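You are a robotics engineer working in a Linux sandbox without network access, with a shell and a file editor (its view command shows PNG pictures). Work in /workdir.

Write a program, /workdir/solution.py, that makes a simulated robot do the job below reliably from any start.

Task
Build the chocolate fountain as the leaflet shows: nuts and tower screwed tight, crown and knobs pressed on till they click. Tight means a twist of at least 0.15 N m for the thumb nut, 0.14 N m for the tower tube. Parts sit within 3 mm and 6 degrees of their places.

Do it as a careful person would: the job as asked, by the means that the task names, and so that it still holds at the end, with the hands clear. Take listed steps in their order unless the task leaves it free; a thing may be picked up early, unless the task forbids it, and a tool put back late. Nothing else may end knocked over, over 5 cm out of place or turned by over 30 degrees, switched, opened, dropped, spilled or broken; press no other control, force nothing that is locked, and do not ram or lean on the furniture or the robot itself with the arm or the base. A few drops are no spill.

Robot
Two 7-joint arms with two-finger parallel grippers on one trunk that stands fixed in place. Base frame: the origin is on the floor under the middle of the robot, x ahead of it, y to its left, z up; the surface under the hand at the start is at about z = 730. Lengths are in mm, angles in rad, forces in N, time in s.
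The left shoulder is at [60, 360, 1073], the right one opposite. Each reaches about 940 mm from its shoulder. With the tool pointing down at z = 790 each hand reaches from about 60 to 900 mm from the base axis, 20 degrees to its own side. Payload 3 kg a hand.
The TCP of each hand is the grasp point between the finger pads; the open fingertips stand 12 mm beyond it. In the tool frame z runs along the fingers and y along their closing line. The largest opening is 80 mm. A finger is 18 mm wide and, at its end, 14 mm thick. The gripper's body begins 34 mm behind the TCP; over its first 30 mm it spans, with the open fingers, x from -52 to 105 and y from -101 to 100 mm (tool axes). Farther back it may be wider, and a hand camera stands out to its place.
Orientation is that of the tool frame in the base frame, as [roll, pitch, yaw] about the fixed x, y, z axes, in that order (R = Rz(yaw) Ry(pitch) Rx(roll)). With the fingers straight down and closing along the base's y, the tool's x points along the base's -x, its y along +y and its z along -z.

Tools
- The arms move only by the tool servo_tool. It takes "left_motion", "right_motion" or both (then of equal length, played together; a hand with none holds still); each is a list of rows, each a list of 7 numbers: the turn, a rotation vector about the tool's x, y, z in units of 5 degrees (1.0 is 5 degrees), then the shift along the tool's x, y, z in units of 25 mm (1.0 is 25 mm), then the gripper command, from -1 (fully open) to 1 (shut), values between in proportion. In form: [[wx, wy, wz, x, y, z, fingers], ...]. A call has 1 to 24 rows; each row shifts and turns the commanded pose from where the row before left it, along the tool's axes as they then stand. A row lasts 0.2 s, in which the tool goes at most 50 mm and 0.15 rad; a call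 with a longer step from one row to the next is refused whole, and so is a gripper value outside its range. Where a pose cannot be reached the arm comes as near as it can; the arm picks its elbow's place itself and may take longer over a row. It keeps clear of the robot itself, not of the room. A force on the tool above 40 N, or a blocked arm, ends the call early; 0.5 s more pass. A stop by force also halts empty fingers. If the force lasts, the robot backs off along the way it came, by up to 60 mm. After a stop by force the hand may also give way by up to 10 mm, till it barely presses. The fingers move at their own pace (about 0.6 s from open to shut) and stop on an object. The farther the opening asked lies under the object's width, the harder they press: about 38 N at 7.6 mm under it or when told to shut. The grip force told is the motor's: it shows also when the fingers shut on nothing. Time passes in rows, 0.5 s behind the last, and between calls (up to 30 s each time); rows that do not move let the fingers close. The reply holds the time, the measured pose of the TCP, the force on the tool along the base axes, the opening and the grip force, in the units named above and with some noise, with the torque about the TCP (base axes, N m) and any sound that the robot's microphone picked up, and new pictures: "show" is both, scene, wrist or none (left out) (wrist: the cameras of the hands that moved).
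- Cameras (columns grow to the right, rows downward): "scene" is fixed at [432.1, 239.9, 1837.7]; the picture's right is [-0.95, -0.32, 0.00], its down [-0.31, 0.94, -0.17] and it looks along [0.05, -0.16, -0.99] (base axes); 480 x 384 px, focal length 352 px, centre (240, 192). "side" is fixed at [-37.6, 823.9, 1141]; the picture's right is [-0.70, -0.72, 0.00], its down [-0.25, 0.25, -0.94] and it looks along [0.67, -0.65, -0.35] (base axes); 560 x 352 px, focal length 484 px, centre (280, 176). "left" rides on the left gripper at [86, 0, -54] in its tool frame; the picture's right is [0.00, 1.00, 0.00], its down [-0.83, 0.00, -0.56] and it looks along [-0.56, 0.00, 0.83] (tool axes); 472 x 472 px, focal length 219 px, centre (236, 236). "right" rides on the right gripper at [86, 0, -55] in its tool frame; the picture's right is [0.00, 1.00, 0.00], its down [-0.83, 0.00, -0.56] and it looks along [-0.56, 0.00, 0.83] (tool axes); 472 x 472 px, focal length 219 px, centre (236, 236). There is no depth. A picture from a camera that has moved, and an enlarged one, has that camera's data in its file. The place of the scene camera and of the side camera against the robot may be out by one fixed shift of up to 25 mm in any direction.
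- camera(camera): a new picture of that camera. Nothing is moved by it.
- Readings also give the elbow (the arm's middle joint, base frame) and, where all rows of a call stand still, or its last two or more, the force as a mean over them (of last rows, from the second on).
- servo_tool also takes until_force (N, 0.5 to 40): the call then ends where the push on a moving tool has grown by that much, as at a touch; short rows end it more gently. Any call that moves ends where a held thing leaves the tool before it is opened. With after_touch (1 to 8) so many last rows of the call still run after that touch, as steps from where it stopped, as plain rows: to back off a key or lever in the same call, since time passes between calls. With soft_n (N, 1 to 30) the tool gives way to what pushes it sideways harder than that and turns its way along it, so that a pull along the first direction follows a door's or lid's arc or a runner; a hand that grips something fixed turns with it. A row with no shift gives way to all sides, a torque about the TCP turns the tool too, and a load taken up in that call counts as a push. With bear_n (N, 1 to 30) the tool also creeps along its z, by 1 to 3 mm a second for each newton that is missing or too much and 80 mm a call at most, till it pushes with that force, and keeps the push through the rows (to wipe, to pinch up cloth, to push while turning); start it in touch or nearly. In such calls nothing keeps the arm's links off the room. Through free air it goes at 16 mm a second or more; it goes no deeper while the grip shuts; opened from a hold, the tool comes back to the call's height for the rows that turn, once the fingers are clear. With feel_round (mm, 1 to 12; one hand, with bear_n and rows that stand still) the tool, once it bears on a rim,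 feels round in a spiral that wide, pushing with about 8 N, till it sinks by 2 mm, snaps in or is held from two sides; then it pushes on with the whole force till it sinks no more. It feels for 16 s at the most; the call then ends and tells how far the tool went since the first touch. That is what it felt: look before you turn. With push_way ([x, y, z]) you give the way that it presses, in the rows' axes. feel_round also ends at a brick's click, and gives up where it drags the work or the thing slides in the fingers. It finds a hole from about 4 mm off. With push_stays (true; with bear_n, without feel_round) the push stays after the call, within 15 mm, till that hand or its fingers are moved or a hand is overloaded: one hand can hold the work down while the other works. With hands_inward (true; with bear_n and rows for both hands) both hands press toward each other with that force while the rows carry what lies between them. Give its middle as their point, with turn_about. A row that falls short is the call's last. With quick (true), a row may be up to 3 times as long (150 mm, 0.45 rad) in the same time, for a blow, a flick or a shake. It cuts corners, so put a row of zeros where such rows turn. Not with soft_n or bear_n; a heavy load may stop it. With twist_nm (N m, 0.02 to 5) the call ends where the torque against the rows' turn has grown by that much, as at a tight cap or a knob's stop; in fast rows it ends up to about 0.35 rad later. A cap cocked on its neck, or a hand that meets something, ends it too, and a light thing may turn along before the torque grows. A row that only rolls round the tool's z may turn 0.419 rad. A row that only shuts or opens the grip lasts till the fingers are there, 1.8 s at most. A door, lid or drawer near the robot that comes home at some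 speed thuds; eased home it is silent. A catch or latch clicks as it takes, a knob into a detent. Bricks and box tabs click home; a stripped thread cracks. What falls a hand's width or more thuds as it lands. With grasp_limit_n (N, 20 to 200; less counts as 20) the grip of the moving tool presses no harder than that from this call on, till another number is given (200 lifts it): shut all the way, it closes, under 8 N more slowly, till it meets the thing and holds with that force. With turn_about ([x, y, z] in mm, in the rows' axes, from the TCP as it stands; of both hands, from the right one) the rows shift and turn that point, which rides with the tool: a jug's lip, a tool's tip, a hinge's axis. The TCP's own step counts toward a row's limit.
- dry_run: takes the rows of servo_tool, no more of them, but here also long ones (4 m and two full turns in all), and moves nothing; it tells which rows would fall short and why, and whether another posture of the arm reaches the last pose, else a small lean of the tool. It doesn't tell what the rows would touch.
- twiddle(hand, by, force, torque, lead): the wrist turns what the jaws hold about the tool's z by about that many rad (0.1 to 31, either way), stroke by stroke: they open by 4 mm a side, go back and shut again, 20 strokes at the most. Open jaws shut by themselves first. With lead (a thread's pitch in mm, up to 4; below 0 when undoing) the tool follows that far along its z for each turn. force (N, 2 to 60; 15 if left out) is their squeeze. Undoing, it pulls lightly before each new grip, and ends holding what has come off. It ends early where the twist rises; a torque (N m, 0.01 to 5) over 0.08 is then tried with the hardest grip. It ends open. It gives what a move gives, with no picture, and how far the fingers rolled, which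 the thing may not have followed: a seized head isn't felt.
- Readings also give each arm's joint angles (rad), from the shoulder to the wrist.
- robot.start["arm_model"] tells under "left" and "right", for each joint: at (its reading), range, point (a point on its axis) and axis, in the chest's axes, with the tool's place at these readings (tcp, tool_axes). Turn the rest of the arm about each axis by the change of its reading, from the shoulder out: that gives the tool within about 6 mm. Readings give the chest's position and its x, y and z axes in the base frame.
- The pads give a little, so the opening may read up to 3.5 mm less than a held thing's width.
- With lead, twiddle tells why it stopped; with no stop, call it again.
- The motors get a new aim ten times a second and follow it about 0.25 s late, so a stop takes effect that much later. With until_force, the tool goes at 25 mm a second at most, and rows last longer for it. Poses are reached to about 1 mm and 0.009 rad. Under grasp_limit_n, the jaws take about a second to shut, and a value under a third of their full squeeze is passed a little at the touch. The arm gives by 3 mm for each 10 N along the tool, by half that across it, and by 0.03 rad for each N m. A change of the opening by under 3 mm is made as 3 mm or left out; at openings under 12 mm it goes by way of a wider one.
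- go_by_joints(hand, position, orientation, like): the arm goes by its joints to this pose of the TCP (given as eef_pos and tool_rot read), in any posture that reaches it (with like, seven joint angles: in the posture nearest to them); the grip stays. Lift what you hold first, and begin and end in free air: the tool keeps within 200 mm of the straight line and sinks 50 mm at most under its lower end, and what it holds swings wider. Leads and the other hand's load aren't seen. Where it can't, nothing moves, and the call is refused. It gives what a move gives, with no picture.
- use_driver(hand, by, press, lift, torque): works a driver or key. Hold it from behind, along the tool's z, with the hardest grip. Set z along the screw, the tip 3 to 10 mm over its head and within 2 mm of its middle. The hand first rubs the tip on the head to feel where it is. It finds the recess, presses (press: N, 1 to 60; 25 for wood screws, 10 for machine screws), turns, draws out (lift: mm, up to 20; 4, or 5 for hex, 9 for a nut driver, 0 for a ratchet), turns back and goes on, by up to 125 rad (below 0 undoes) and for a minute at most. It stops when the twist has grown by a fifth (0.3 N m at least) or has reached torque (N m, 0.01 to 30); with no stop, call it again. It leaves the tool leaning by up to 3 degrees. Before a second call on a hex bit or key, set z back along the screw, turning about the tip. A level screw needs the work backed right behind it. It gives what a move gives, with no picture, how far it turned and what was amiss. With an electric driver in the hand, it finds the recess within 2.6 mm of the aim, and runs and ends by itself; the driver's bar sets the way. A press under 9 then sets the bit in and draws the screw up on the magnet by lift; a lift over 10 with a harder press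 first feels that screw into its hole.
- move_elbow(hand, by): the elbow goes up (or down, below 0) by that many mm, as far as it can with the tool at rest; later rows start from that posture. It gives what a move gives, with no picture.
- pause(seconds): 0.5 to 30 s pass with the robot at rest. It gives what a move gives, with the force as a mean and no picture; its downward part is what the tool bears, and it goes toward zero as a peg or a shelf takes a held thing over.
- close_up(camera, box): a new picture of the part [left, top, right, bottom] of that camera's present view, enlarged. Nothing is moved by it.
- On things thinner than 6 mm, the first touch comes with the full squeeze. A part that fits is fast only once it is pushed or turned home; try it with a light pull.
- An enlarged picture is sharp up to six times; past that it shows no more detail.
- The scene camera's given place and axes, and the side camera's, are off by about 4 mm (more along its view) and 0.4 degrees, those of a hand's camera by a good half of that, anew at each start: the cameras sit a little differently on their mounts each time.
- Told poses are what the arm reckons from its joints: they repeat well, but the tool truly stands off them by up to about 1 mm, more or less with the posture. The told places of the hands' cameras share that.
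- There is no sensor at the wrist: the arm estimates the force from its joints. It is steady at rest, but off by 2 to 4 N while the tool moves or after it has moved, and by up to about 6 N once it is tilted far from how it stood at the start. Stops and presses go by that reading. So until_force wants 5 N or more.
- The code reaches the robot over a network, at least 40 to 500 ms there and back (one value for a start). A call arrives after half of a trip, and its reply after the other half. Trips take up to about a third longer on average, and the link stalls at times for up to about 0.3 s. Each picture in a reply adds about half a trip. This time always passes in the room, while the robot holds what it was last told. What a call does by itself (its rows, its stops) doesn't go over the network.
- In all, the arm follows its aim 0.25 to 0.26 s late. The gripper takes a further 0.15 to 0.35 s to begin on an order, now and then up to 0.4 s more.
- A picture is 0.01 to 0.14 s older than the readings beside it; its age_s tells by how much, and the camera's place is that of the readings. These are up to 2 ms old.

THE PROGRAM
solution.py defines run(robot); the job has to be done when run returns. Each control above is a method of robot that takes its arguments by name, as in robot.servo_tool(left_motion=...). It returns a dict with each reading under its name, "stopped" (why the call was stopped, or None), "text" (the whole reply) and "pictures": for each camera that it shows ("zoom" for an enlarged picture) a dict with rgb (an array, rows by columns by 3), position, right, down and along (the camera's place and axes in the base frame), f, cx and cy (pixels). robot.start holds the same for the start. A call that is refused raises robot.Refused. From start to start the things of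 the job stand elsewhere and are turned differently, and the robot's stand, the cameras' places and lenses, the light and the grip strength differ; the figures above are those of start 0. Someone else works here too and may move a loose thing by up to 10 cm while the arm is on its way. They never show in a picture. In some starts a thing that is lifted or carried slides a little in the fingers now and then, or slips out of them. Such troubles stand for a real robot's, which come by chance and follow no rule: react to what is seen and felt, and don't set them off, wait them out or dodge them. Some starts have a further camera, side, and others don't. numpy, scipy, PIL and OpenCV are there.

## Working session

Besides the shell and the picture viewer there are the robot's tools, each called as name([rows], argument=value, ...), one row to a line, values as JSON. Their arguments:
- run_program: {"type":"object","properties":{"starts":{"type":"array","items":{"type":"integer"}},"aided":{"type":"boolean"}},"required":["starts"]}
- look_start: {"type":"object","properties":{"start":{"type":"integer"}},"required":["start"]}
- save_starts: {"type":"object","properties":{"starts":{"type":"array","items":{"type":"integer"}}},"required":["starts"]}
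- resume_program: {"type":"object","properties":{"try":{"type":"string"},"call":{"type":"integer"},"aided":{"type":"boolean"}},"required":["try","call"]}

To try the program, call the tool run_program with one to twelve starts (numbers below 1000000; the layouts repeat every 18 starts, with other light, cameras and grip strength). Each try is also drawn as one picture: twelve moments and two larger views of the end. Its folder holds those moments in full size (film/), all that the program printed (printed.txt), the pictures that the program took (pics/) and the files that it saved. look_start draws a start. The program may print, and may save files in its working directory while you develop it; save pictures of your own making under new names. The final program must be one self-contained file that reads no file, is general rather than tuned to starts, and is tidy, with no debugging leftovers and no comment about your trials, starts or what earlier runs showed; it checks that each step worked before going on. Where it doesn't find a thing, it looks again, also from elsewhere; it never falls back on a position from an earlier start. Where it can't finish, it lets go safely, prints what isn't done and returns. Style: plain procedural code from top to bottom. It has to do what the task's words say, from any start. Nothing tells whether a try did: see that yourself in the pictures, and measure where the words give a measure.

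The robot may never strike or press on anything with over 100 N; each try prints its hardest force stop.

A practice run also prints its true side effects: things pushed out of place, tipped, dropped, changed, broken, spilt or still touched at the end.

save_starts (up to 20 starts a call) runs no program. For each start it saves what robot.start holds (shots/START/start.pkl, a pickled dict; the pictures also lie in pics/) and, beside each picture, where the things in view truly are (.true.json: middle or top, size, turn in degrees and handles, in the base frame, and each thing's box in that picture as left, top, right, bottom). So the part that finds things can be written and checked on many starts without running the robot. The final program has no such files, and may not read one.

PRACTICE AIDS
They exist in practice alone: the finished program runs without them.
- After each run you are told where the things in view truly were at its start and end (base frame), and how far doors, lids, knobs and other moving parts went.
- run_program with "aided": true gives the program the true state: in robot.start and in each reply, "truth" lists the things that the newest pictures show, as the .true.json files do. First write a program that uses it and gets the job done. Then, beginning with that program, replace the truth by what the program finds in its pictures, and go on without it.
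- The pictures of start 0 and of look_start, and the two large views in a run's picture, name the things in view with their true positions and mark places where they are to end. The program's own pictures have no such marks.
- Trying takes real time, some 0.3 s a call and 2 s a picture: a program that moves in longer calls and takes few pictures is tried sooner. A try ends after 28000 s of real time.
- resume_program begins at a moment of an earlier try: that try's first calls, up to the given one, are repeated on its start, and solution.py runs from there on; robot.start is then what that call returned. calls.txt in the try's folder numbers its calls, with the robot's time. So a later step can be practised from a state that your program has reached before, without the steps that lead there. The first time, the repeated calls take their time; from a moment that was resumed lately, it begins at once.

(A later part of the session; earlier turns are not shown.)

```bash
cd /workdir && cp -r src src_ctx6 && cat src/00_head.py src/10_motion.py
```

```text
"""Build the chocolate fountain as its leaflet shows. Lengths are in mm, in the robot's base frame."""
import functools
import itertools

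import cv2
import numpy as np
from scipy.optimize import least_squares
from scipy.spatial.transform import Rotation

HANDS = ("left", "right")
UP = np.array([0.0, 0.0, 1.0])
DOWNWARD = np.diag([-1.0, 1.0, -1.0])
TABLE = 730.0
SHOULDER = {"left": np.array([60.0, 360.0, 1073.0]), "right": np.array([60.0, -360.0, 1073.0])}
WRIST_MIDDLE = {"left": -0.785, "right": 0.785}
WRIST_RANGE = 2.86
ARM = 713.0

AUGER_PITCH = 18.3
STUD_CIRCLE = 44.0
BASIN_FLOOR = 53.0
PINS = np.array([[-114.0, 32.0, 0.0], [-114.0, -32.0, 0.0]])
STUDS = STUD_CIRCLE * np.array([[1.0, 0.0, 0.0], [-0.5, 0.866, 0.0], [-0.5, -0.866, 0.0]])

# Each part, standing, from its bottom: rings (radius, z) that show from above, drums (radius, low, high) that
# make up its body, a circle on which to read its colour, and the range of that colour against the table's
# (red to green, green to blue, brightness). It is gripped at a height, where it has a width. Holes lie on the
# studs' circle; a part with bores (radius, z) is known by its drums and those.
METAL, DARK = ((-0.45, -0.62, -0.4), (-0.1, -0.18, 1.3)), ((-0.45, -0.62, -1.6), (-0.1, -0.18, -0.15))
RED, RUST = ((0.2, -0.65, -2.0), (1.5, -0.14, 1.0)), ((0.2, -0.2, -1.5), (0.9, 0.25, 0.5))
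WHITE = ((-0.45, -0.62, 0.2), (-0.1, -0.18, 1.6))
PARTS = {
    "base": dict(rings=[(70, 50)], drums=[(80, 0, 50)], spot=(58, 50), colour=RED),
    "base with basin": dict(rings=[(88, 82), (85, 82)], drums=[(88, 0, 82)], spot=(86.5, 82), colour=METAL),
    "basin": dict(rings=[(88, 32), (85, 32), (68, 3), (8.1, 3)], drums=[(88, 0, 32)], spot=(55, 3), colour=METAL,
                  holes=[(3.45, 3)], grip=(25, 3)),
    "seal": dict(rings=[(13.1, 9), (8.6, 9)], drums=[(13.1, 0, 9)], spot=(10.8, 9), colour=RUST, grip=(13, 26),
                 shut=23, bores=[(8.6, 9)]),
    "foot": dict(rings=[(21.5, 23), (19.1, 23)], drums=[(53, 0, 4), (21.5, 4, 23)], spot=(20.3, 23), colour=METAL,
                 holes=[(3.15, 4), (9, 4)], grip=(20, 43), under=dict(rings=[(21.5, 0)], holes=[(3.15, 0), (9, 0)])),
    "thumb nut": dict(rings=[(12.5, 29)], drums=[(7.5, 0, 17), (12.5, 17, 29)], spot=(7, 30), colour=DARK,
                      grip=(31, 25), bores=[]),
    "tube": dict(rings=[(16.2, 124.5), (15.1, 124.5)], grip=(111, 35), bores=[(14.3, 0), (15.1, 124.5)],
                 drums=[(16.2, 0, 2), (17.5, 2, 38), (21.5, 38, 42), (17.5, 42, 120), (16.2, 120, 124.5)]),
    "auger": dict(rings=[(5.4, 143)], drums=[(13.3, 0, 118), (6.6, 118, 141.5)], grip=(140, 13)),
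    "large tier": dict(rings=[(21.5, 27), (17.9, 27), (60, 2)], drums=[(60, 0, 5), (45, 5, 12), (21.5, 12, 27)],
                       spot=(42, 9), colour=METAL, grip=(29, 43)),
    "medium tier": dict(rings=[(21.5, 25), (17.9, 25), (49, 2)], drums=[(49, 0, 5), (38, 5, 12), (21.5, 12, 25)],
                        spot=(35, 9), colour=METAL, grip=(27, 43)),
    "small tier": dict(rings=[(21.5, 23), (17.9, 23), (38, 2), (33, 8.6)], drums=[(38, 0, 10), (21.5, 10, 23)],
                       spot=(27, 11), colour=METAL, grip=(25, 43)),
    "sleeve": dict(rings=[(21.5, 14), (19.1, 14)], drums=[(21.5, 0, 14)], spot=(20.3, 14), colour=DARK, grip=(15, 43),
                   bores=[(19.1, 14)]),
    "crown": dict(rings=[(26, 30), (22.9, 30), (14, 18)], drums=[(21.5, 0, 18), (26, 18, 30)], spot=(24.5, 30),
                  colour=METAL, grip=(28, 52)),
    "red knob": dict(rings=[(12.4, 17)], drums=[(12.4, 0, 17)], spot=(7, 18), colour=RED, grip=(18, 25), bores=[]),
    "white knob": dict(rings=[(12.4, 17)], drums=[(12.4, 0, 17)], spot=(7, 18), colour=WHITE, grip=(18, 25), bores=[]),
}

# The leaflet's steps: the part, its place on the base, and the height at which it first meets what is there.
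# The knobs go on the pins of their colour. Threads: pitch, length, and the twist to tighten them with (N m).
STEPS = [("basin", 50 * UP, 75), ("seal", 53 * UP, 75), ("foot", 53 * UP, 75),
         *(("thumb nut", stud + 57 * UP, 70) for stud in STUDS), ("tube", 62 * UP, 76), ("auger", 62 * UP, 187),
         ("large tier", 91.3 * UP, 207), ("sleeve", 118.3 * UP, 207), ("medium tier", 121.3 * UP, 207),
         ("sleeve", 146.3 * UP, 207), ("small tier", 151.4 * UP, 207), ("crown", 177 * UP, 207),
         ("red knob", 24 * UP, 35), ("white knob", 24 * UP, 35)]
# Tilts at which a part that has fallen may come to rest.
RESTS = {"thumb nut": (1.285, np.pi / 2, np.pi), "tube": (1.62,), "auger": (np.pi / 2,), "crown": (1.42, np.pi),
         "red knob": (np.pi / 2, np.pi), "white knob": (np.pi / 2, np.pi), "foot": (np.pi,)}
LONG = ("tube", "auger")
CLICKING = ("crown", "red knob", "white knob")
THREADS = {"thumb nut": (0.8, 5.0, 0.27), "tube": (2.8, 8.0, 0.25)}

NOW = {}        # the robot and its latest readings
JAWS = {}       # the opening last asked of each hand
LENS = {}       # how each hand's camera is told to sit on the tool
MOUNT = {}      # how far it was measured to be off that
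HELD = {}       # what each hand holds, and where in the tool's frame
THINGS = []     # the loose parts on the table
CLUTTER = []    # everything else there, as posts (x, y, radius, top)
MISTAKEN = []   # sightings that a closer look has ruled out
FAILED = []     # grips that went wrong
FALLEN = set()  # kinds of parts of which one may have fallen
FOUNTAIN = {"on": []}   # where the base stands and what is on it


class Trouble(Exception):
    """A step did not go as it should."""


def other_than(hand):
    return HANDS[1 - HANDS.index(hand)]


def turn(vector):
    return Rotation.from_rotvec(vector).as_matrix()


def spin(angle):
    return turn(UP * angle)


def turn_of(matrix):
    return Rotation.from_matrix(matrix).as_rotvec()


def heading(angle):
    return np.array([np.cos(angle), np.sin(angle), 0.0])


def bearing(vector):
    return np.arctan2(vector[1], vector[0])


def wrapped(angle, period=2 * np.pi):
    return (angle + period / 2) % period - period / 2


def apart(a, b):
    return np.hypot(a[0] - b[0], a[1] - b[1])


def lean_of(direction):
    """The shortest turn that takes the vertical to this direction."""
    pivot = np.cross(UP, direction)
    sine = np.linalg.norm(pivot)
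    return pivot * np.arctan2(sine, direction[2]) / max(sine, 1e-9)


def facing(yaw, lean=(0.0, 0.0, 0.0)):
    """Tool axes: fingers down, turned by yaw, then leaned."""
    return turn(lean) @ spin(yaw) @ DOWNWARD


# ---------------------------------------------------------------- moving

def call(control, **arguments):
    reply = getattr(NOW["robot"], control)(**arguments)
    NOW.update(reply)
    NOW["sounds"] += " ".join(line for line in reply["text"].splitlines() if line.startswith("heard"))
    return reply


def pose(hand):
    return np.array(NOW[hand + "_eef_pos"], float), Rotation.from_euler("xyz", NOW[hand + "_tool_rot"]).as_matrix()


def wrist_roll(hand):
    """How far the last joint stands from the middle of its range, counted as a yaw."""
    return np.sign(SHOULDER[hand][1]) * NOW[hand + "_joint angles"][6] - WRIST_MIDDLE[hand]


def lean_and_yaw(hand, at, axes, roll=0.0):
    """The inverse of facing(), with the yaw counted the way that the wrist can turn: nearest to this roll."""
    lean = lean_of(-axes[:, 2])
    near = bearing(at - 207 * axes[:, 2] - SHOULDER[hand]) + WRIST_MIDDLE[hand] + roll
    return lean, near + wrapped(bearing((turn(-lean) @ axes @ DOWNWARD)[:, 0]) - near)


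def rows_through(hand, poses, step=45.0, angle=0.14):
    at, axes = pose(hand)
    rows = []
    for to, to_axes in poses:
        swing = turn_of(axes.T @ to_axes)
        count = int(np.ceil(max(np.linalg.norm(to - at) / step, np.linalg.norm(swing) / angle, 0.5)))
        for _ in range(count):
            shift = (to - at) @ axes / count
            rows.append([*np.degrees(swing / count) / 5, *shift / 25, 1 - JAWS[hand] / 40])
            axes = axes @ turn(swing / count)
        at = to
    return rows


def still(hand, count):
    return [[0.0] * 6 + [1 - JAWS[hand] / 40] for _ in range(count)]


def play(hand, rows, **options):
    for first in range(0, len(rows), 24):
        reply = call("servo_tool", **{hand + "_motion": rows[first:first + 24]}, **options)
        if reply["stopped"]:
            break
    return reply


def glide(hand, at, axes=None, step=45.0, **options):
    return play(hand, rows_through(hand, [(at, pose(hand)[1] if axes is None else axes)], step), **options)


def settle(hand, at, axes, within=0.45):
    """Go straight to a pose near by and correct what the arm misses it by."""
    for attempt in range(4):
        now, now_axes = pose(hand)
        askew = attempt < 2 and np.linalg.norm(turn_of(now_axes.T @ axes)) > 0.012
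        if apart(at, now) < within + 0.1 * attempt and abs(at[2] - now[2]) < 1.0 and not askew:
            break
        goal = now + (at - now) * (0.6 if attempt else 1), axes if askew else now_axes
        play(hand, rows_through(hand, [goal], 12.0) + still(hand, 2))
        check_free(hand)


def check_free(hand):
    if np.linalg.norm(NOW[hand + "_ft_force"]) > 13:
        raise Trouble(f"the {hand} hand has met something")


def feel_toward(hand, at, force, step, slack):
    """Go straight to a place, or till the hand meets something twice at one spot. Returns how far it still is."""
    for _ in range(4):
        before = pose(hand)[0]
        stopped = glide(hand, at, step=step, until_force=force)["stopped"]
        now = pose(hand)[0]
        if not stopped or np.linalg.norm(at - now) < slack or np.linalg.norm(now - before) < 1.5:
            break
    return np.linalg.norm(at - now)


def set_jaws(hand, opening, **options):
    JAWS[hand] = float(np.clip(opening, 0, 80))
    return play(hand, still(hand, 1), **options)


def wrist_of(hand, at, axes):
    """The middle of the wrist, as seen from the shoulder."""
    flange = at - 207 * axes[:, 2] - SHOULDER[hand]
    across = flange - axes[:, 2] * (flange @ axes[:, 2])
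    return flange - 88 * across / np.linalg.norm(across)


def drawn_in(hand, at, axes):
    """The pose, moved toward the shoulder if the arm is too short for it."""
    wrist = wrist_of(hand, at, axes)
    return at - wrist * (1, 1, 0) * max(1 - np.sqrt(max(ARM ** 2 - wrist[2] ** 2, 0)) / np.hypot(*wrist[:2]), 0), axes


def route(hand, start, goal, height, stride=1.0):
    """Poses from the start up to the height, and across while turning till they are over the goal."""
    (lean, yaw), (to_lean, to_yaw) = lean_and_yaw(hand, *start, wrist_roll(hand)), lean_and_yaw(hand, *goal)
    first, last = (np.append(at[:2], max(at[2], height)) for at, _ in (start, goal))
    swing = np.hypot(to_yaw - yaw, np.linalg.norm(to_lean - lean))
    count = int(np.ceil(max(np.linalg.norm(last - first) / 42, swing / 0.135, 1) / stride))
    poses = [(first, start[1])] if first[2] > start[0][2] + 1 else []
    for share in np.arange(1, count + 1) / count:
        poses.append((first + share * (last - first), facing(yaw + share * (to_yaw - yaw), lean + share * (to_lean - lean))))
    return [drawn_in(hand, *each) for each in poses]
```

```bash
cd /workdir && cat src/20_vision.py src/30_find.py
```

```text
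# ---------------------------------------------------------------- outlines in pictures

def camera_from(picture, hand):
    """A picture with its camera's place, put right by what is known of the mount."""
    told = np.column_stack([picture["right"], picture["down"], picture["along"]])
    camera = {"rgb": picture["rgb"].astype(np.float32), "f": picture["f"],
              "centre": np.array([picture["cx"], picture["cy"]], float), "size": np.array(picture["rgb"].shape[1::-1]),
              "tool": (*pose(hand), NOW[hand + "_opening"]),
              "told": (np.array(picture["position"], float), Rotation.from_matrix(told).as_matrix())}
    return remounted(camera, MOUNT[hand])


def remounted(camera, mount):
    at, axes = camera["told"]
    return dict(camera, at=at + axes @ mount[:3], axes=axes @ turn(mount[3:]))


def project(camera, points):
    local = (points - camera["at"]) @ camera["axes"]
    return local[..., :2] / np.maximum(local[..., 2:], 1.0) * camera["f"] + camera["centre"]


def sample(image, pixels):
    pixels = (pixels - 0.5).astype(np.float32)
    return cv2.remap(image, pixels[..., 0], pixels[..., 1], cv2.INTER_LINEAR, borderMode=cv2.BORDER_REPLICATE)


def in_view(camera, points):
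    """Which points lie in the picture and are not hidden by the camera's own fingers or palm."""
    pixels = project(camera, points)
    seen = np.all((pixels > 2) & (pixels < camera["size"] - 2), axis=-1)
    at, axes, opening = camera["tool"]
    eye = (camera["at"] - at) @ axes
    ray = (points - at) @ axes - eye
    ray = np.where(abs(ray) < 1e-6, 1e-6, ray)
    boxes = [((-24, -104, -115), (24, 104, -36))]
    for side in (-1, 1):
        for z0, z1, inner, outer in ((-12, 11, -0.5, 15.5), (-24, -12, 5, 23), (-37, -24, 5, 28)):
            ys = sorted((side * (opening / 2 + inner), side * (opening / 2 + outer)))
            boxes.append(((-11, ys[0], z0), (11, ys[1], z1)))
    for low, high in boxes:
        a, b = (np.array(low) - eye) / ray, (np.array(high) - eye) / ray
        enter, leave = np.minimum(a, b).max(-1), np.maximum(a, b).min(-1)
        seen &= ~((enter < leave) & (enter < 1) & (leave > 0))
    return seen


def edge_map(rgb):
    """Thin edges, each as the cosine and sine of twice the angle of its normal, weaker where it is faint."""
    light = cv2.GaussianBlur(np.log(rgb + 25), (0, 0), 0.7)
    down, right = cv2.Sobel(light, -1, 0, 1, scale=0.125), cv2.Sobel(light, -1, 1, 0, scale=0.125)
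    cos2, sin2 = (right * right - down * down).sum(2), 2 * (right * down).sum(2)
    power, angle = np.hypot(cos2, sin2), np.arctan2(sin2, cos2) / 2
    index = np.stack(np.meshgrid(np.arange(rgb.shape[1]), np.arange(rgb.shape[0])), -1) + 0.5
    across = np.stack([np.cos(angle), np.sin(angle)], -1)
    ridge = (power >= sample(power, index + across)) & (power >= sample(power, index - across))
    weight = 2.4 * ridge / (power + 0.025 ** 2)
    return cv2.GaussianBlur(np.stack([cos2 * weight, sin2 * weight], -1).astype(np.float32), (0, 0), 0.9)


def outline(rings, spacing=1.5, most=72):
    """Points and tangents of level circles (radius, z) or (radius, z, x, y)."""
    points, tangents = [], []
    for radius, z, *middle in rings:
        count = int(np.clip(2 * np.pi * radius / spacing, 16, most))
        angles = (np.arange(count) + 0.37) * 2 * np.pi / count
        out = np.column_stack([np.cos(angles), np.sin(angles), np.zeros(count)])
        points.append(out * radius + (*(middle or (0, 0)), z))
        tangents.append(np.cross(UP, out))
    return np.vstack(points), np.vstack(tangents)


def joined(*shapes):
    return tuple(np.vstack(arrays) for arrays in zip(*shapes))


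def placed(shape, at, axes):
    return shape[0] @ axes.T + at, shape[1] @ axes.T


def hidden(points, eye, drums):
    """Which points stacked cylinders (radius, low, high) hide from the eye."""
    rays = (eye - points) / np.linalg.norm(eye - points, axis=1, keepdims=True)
    probes = points[:, None] + rays[:, None] * np.append(np.arange(1.0, 60.0), np.arange(60.0, 300.0, 3))[:, None]
    out, z = np.hypot(probes[..., 0], probes[..., 1]), probes[..., 2]
    return np.any([(out < radius - 0.1) & (z > low) & (z < high) for radius, low, high in drums], axis=(0, 2))


def unhidden(shape, eye, drums):
    shown = ~hidden(shape[0], eye, drums)
    return shape[0][shown], shape[1][shown]


def turned_outline(eye, drums, bores=()):
    """What stacked cylinders show to an eye in their own frame: rims, sides and bores."""
    rims = [(radius, z) for radius, *ends in drums for z in ends]
    rims = [(radius, z) for radius, z in rims if not any(z == level and 0 < abs(radius - other) < 2 for other, level in rims)]
    shapes = [outline(rims + list(bores))]
    for radius, low, high in drums:
        heights = np.arange(low + 1, high, 1.5)[:, None] * UP
        for side in (-1, 1) if np.hypot(*eye[:2]) > radius + 0.2 * abs(eye[2] - high) else ():
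            edge = radius * heading(bearing(eye) + side * np.arccos(radius / np.hypot(*eye[:2])))
            shapes.append((edge + heights, 0 * heights + UP))
    return unhidden(joined(*shapes), eye, drums)


def likeliest(camera, posed, reach):
    """A few different sets of numbers within +-reach at which the outline that posed() gives lies on edges."""
    chance = np.random.default_rng(0)
    numbers = chance.uniform(-1, 1, (5000, len(reach))) * reach
    numbers[:1500] *= chance.uniform(0, 0.6, (1500, 1))
    points = posed(np.zeros((1, len(reach))))[0][0]
    seen = np.flatnonzero(in_view(camera, points))
    if len(seen) < 12:
        return numbers[:0]
    seen = seen[::len(seen) // 90 + 1]
    pixels = project(camera, posed(np.vstack([0 * reach, np.diag(reach)]), seen)[0])
    sway = np.maximum(np.linalg.norm(pixels[1:] - pixels[0], axis=2).mean(1), 1e-6)
    blur = 2.0
    while blur < 8 and np.prod(np.maximum(sway / blur, 1)) > 2500:
        blur *= 2
    for blur in (blur, max(blur / 2, 1.5), 1.5):
        small = cv2.resize(camera["rgb"], None, fx=1 / blur, fy=1 / blur, interpolation=cv2.INTER_AREA)
        edges = np.pad(edge_map(small), ((1, 1), (1, 1), (0, 0)))
        points, tangents = posed(numbers, seen)
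        pixels = project(camera, points)
        run, rise = np.moveaxis(project(camera, points + 0.1 * tangents) - pixels, -1, 0)
        found = sample(edges, pixels / blur + 1)
        match = (found[..., 0] * (rise * rise - run * run) - found[..., 1] * 2 * run * rise) / (run * run + rise * rise + 1e-12)
        order = np.argsort(-match.mean(1))[:300]
        pixels, best = pixels[order], []
        while len(order) and len(best) < 12:
            best.append(numbers[order[0]])
            other = np.linalg.norm(pixels - pixels[0], axis=2).mean(1) > 2 * blur
            order, pixels = order[other], pixels[other]
        jitter = np.minimum(blur / sway, 0.3) * reach * chance.uniform(0, 1.5, (100 * len(best), 1))
        numbers = np.clip(np.repeat(best, 100, axis=0) + jitter * chance.normal(size=jitter.shape), -reach, reach)
    return np.array(best[:3])


def nearest_edges(camera, points, tangents, span):
    """For each outline point the nearest clear edge within `span` pixels: its pixel, its normal, and if there is one."""
    if "light" not in camera:
        camera["light"] = cv2.GaussianBlur(np.sqrt(camera["rgb"] + 10), (0, 0), 1.0)
    pixels = project(camera, points)
    along = project(camera, points + 0.1 * tangents) - pixels
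    along /= np.linalg.norm(along, axis=1, keepdims=True) + 1e-9
    normals = along[:, ::-1] * (1, -1)
    steps = np.arange(-np.ceil(span) - 1, np.ceil(span) + 1.1, 0.5)
    line = pixels[:, None] + steps[None, :, None] * normals[:, None]
    behind, here, ahead = (sample(camera["light"], line + k * along[:, None]) for k in (-1.5, 0, 1.5))
    profile = (behind + here + ahead) / 3
    slope = np.linalg.norm(profile[:, 2:] - profile[:, :-2], axis=2)
    slant = np.linalg.norm(ahead - behind, axis=2)[:, 1:-1] / 3
    steps = steps[1:-1]
    middle = slope[:, 1:-1]
    crests = (middle >= slope[:, :-2]) & (middle > slope[:, 2:]) & (middle > 2.5 * slant[:, 1:-1])
    merit = crests * np.minimum(middle, 0.5 * slope.max(1, keepdims=True)) * np.exp(-0.7 * (steps[1:-1] / span) ** 2)
    best, row = merit.argmax(1) + 1, np.arange(len(points))
    before, top, after = slope[row, best - 1], slope[row, best], slope[row, best + 1]
    offset = steps[best] + 0.25 * (before - after) / np.minimum(before - 2 * top + after, -1e-6)
    return pixels + normals * offset[:, None], normals, (merit.max(1) > 0) & (top > 0.15)


def refine(camera, posed, numbers, spread):
    """Fit the numbers to the edges. Returns them and the share of the visible outline that then lies on an edge."""
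    trials = np.vstack([0 * spread, np.diag(spread) * 1e-3])
    for span in (5, 4, 3, 3):
        points, tangents = (array[0] for array in posed(numbers[None]))
        edges, normals, found = nearest_edges(camera, points, tangents, span)
        seen = in_view(camera, points)
        found = np.flatnonzero(found & seen)
        if len(found) < 12:
            return numbers, 0.0
        for _ in range(3):
            misses = ((project(camera, posed(numbers + trials, found)[0]) - edges[found]) * normals[found]).sum(2)
            miss, slopes = misses[0], (misses[1:] - misses[0]) * 1e3
            weights = 1 / (1 + (miss / max(0.4, 1.5 * np.median(abs(miss)))) ** 2) ** 2
            normal = (slopes * weights) @ slopes.T + 8 * np.eye(len(spread))
            numbers = numbers - spread * np.linalg.solve(normal, slopes @ (weights * miss) + 8 * numbers / spread)
    return numbers, float((abs(miss) < 1.0).sum() / max(seen.sum(), 0.5 * len(seen)))


def locate(camera, shape, at, axes, reach, frame=np.eye(3), pivot=None):
    """Find an outline whose place and turn may be off by `reach` (three shifts, three turns) along the frame's axes.

    Returns its place, its axes and the share of it that was seen there."""
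    points, tangents = placed(shape, at, axes)
    middle = points.mean(0)
    pivot = middle if pivot is None else pivot
    swell = (points - middle) / np.linalg.norm(points - middle, axis=1).mean()
    reach = np.maximum([*reach, 0.2], 1e-4)

    def posed(numbers, which=slice(None)):
        turns = turn(-numbers[:, 3:6] @ frame.T)
        moved = (points[which] - pivot + swell[which] * numbers[:, 6, None, None]) @ turns
        return moved + pivot + (numbers[:, :3] @ frame.T)[:, None], tangents[which] @ turns

    fits = [refine(camera, posed, numbers, reach / 2) for numbers in likeliest(camera, posed, reach)]
    numbers, share = max(fits, key=lambda fit: fit[1], default=(0 * reach, 0.0))
    turned = turn(frame @ numbers[3:6])
    return pivot + turned @ (at - pivot) + frame @ numbers[:3], turned @ axes, share


# ---------------------------------------------------------------- the parts' shapes, and looking at them

def radius_of(kind):
    return max(radius for radius, _, _ in PARTS[kind]["drums"])


def core_of(kind):
    """The radius within which nothing else can stand."""
    return 21.5 if kind == "foot" else radius_of(kind)


def height_of(kind):
    return PARTS[kind]["drums"][-1][2]


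def rims_of(kind):
    return outline([(radius, z) for radius, *ends in PARTS[kind]["drums"] for z in ends], 12.0, 24)


def is_upright(axes):
    return axes[2, 2] > 0.7


def is_lying(axes):
    return abs(axes[2, 2]) <= 0.7


def resting(kind, axes, spot):
    """A part that is turned so and rests on the level of a spot, with its middle over that."""
    low = (rims_of(kind)[0] @ axes.T)[:, 2].min()
    return {"kind": kind, "at": spot - axes[:, 2] * (1, 1, 0) * height_of(kind) / 2 - low * UP, "axes": axes}


def at_studs(rings):
    return outline([(radius, z, x, y) for radius, z in rings for x, y, _ in STUDS])


def helix(eye):
    """The edge of the auger's flights, as far as the eye sees it."""
    z = np.linspace(38, 118, 180)
    angle = z * 2 * np.pi / AUGER_PITCH
    edge = (np.column_stack([13.3 * np.cos(angle), 13.3 * np.sin(angle), z]),
            np.column_stack([-np.sin(angle), np.cos(angle), np.full(len(z), 0.22)]))
    return unhidden(edge, eye, [(12.3, 0, 102), (6.6, 102, 141.5)])


def face_of(kind, eye):
    """The part's entry, with what shows from beneath if the eye, in the part's frame, is there."""
    return PARTS[kind] | (PARTS[kind].get("under", {}) if eye[2] < 0 else {})


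def shape_of(kind, eye, at, axes):
    """The outline, in its own frame, that a part at this pose shows to the eye."""
    eye = (eye - at) @ axes
    part = face_of(kind, eye)
    if kind == "auger" and axes[2, 2] > 0.9:
        return joined(helix(eye), turned_outline(eye, [(6.6, 110, 141.5)], part["rings"]))
    if kind == "auger":
        return turned_outline(eye, [(12.5, 0, 14), (4, 14, 117), (6.6, 117, 141.5)])
    if "bores" in part or kind == "crown" and eye[2] < height_of(kind) + 0.4 * np.hypot(*eye[:2]):
        return turned_outline(eye, part["drums"], part.get("bores", ()))
    return joined(outline(part["rings"]), at_studs(part["holes"])) if "holes" in part else outline(part["rings"])


def find_part(camera, kind, at, axes, reach, rise=0.3):
    """Find a part within `reach` of this place and within `rise` of its height. One that is not on a level may lean."""
    shape, lean = shape_of(kind, camera["at"], at, axes), 0.04 * max(rise - 2, 0)
    if is_lying(axes):
        swivel = min(1.8 * reach / height_of(kind), 0.35)
        at, axes, share = locate(camera, shape, at, axes, (reach, reach, rise, 0, 0.03 * rise, swivel), spin(bearing(axes[:, 2])))
        if kind == "auger":
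            fits = [locate(camera, helix((camera["at"] - at) @ turned), at, turned, (0, 0, 0, 0, 0, 0.6), axes, at)
                    for turned in (axes @ spin(yaw) for yaw in range(6))]
            _, axes, flights = max(fits, key=lambda fit: fit[2])
            share = (share + flights) / 2
        return at, axes, share
    if kind == "auger":
        fits = []
        for turned in (axes @ spin(yaw) for yaw in (0, 2.1, -2.1)):
            shape = shape_of(kind, camera["at"], at, turned)
            there, turned, _ = locate(camera, shape, at, turned, (reach, reach, 0, 0, 0, 1.1), pivot=at)
            for lean in (0.07, 0.01):
                shape = shape_of(kind, camera["at"], there, turned)
                there, turned, share = locate(camera, shape, there, turned, (50 * lean, 50 * lean, rise, lean, lean, 0.3))
            fits.append((there, turned, share))
        return max(fits, key=lambda fit: fit[2])
    if "holes" in PARTS[kind]:
        part = face_of(kind, (camera["at"] - at) @ axes)
        at, axes, _ = locate(camera, outline(part["rings"]), at, axes, (reach, reach, rise, lean, lean, 0))
        _, axes, _ = locate(camera, at_studs(part["holes"]), at, axes, (1 + 10 * lean, 1 + 10 * lean, 0, 0, 0, 1.1), axes, at)
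        return locate(camera, shape, at, axes, (1, 1, 0.3 + 10 * lean, lean / 2, lean / 2, 0.05), pivot=at)
    return locate(camera, shape, at, axes, (reach, reach, rise, lean, lean, 0))


def find_fallen(camera, kind, spot, reach, rise):
    """Find a part that rests within `reach` of this spot in any of the ways that it can."""
    fits = []
    for tilt in (0.0, *RESTS.get(kind, ())):
        for way in np.radians(np.arange(0, 360, 30)) if 0 < tilt < 3 else [0.0]:
            guess = resting(kind, spin(way) @ turn((0, tilt, 0)), spot)
            fits.append(find_part(camera, kind, guess["at"], guess["axes"], reach, rise))
    fits.sort(key=lambda fit: -fit[2])
    at, axes, share = max((find_part(camera, kind, *fit[:2], 2.0, rise) for fit in fits[:6]), key=lambda fit: fit[2])
    if kind.endswith("knob") and not is_lying(axes):
        top = np.append(at[:2], spot[2] + height_of(kind))
        bore, face = (np.median(sample(camera["rgb"], project(camera, outline([(radius, 0)])[0] + top)[None]).sum(2))
                      for radius in (1.2, 7))
        at, axes = (top, turn((np.pi, 0, 0))) if bore < 0.7 * face else (top - height_of(kind) * UP, np.eye(3))
    return at, axes, share


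def lens_at(hand, at, axes):
    """The hand's camera, without a picture, when the tool has this pose."""
    lens = LENS[hand]
    opening = NOW[hand + "_opening"] if hand in HELD else JAWS[hand]
    return dict(lens, at=at + axes @ lens["at"], axes=axes @ lens["axes"], tool=(at, axes, opening))


def eye_of(hand):
    return lens_at(hand, *pose(hand))["at"]


def look(hand, points, margin=4.0):
    """An enlarged picture from the hand's camera that takes in these points."""
    lens = lens_at(hand, *pose(hand))
    shifts = margin * np.array([[1, 1, 0], [1, -1, 0], [-1, 1, 0], [-1, -1, 0]])
    pixels = np.clip(project(lens, np.reshape(points, (-1, 1, 3)) + shifts).reshape(-1, 2), 0, lens["size"])
    half = np.clip(np.ptp(pixels, axis=0).max() / 2 + 3, lens["size"].max() / 12, lens["size"].min() / 2)
    middle = np.clip((pixels.min(0) + pixels.max(0)) / 2, half, lens["size"] - half)
    reply = call("close_up", camera=hand, box=[float(edge) for edge in (*middle - half, *middle + half)])
    return camera_from(reply["pictures"]["zoom"], hand)


def solve_mount(hand, views, height):
    """Set the camera's mount so that all views of one point, of known height, agree. Returns the worst misfit."""
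    spread = np.array([3.0] * 3 + [0.005] * 3 + [50, 50, 0.7])
    guess = np.array([0.0] * 6 + [*views[-1][1][:2], height])

    def misses(change):
        numbers, result = guess + change * spread, [change]
        for camera, point in views:
            seen = (point - camera["at"]) @ camera["axes"]
            moved = remounted(camera, numbers[:6])
            due = (numbers[6:] - moved["at"]) @ moved["axes"]
            result += [np.cross(due, seen) / np.linalg.norm(seen) / 0.12, [np.linalg.norm(due) - np.linalg.norm(seen)]]
        return np.concatenate(result)

    answer = least_squares(misses, np.zeros(9))
    MOUNT[hand] = answer.x[:6] * spread[:6]
    return abs(answer.fun).max()
```

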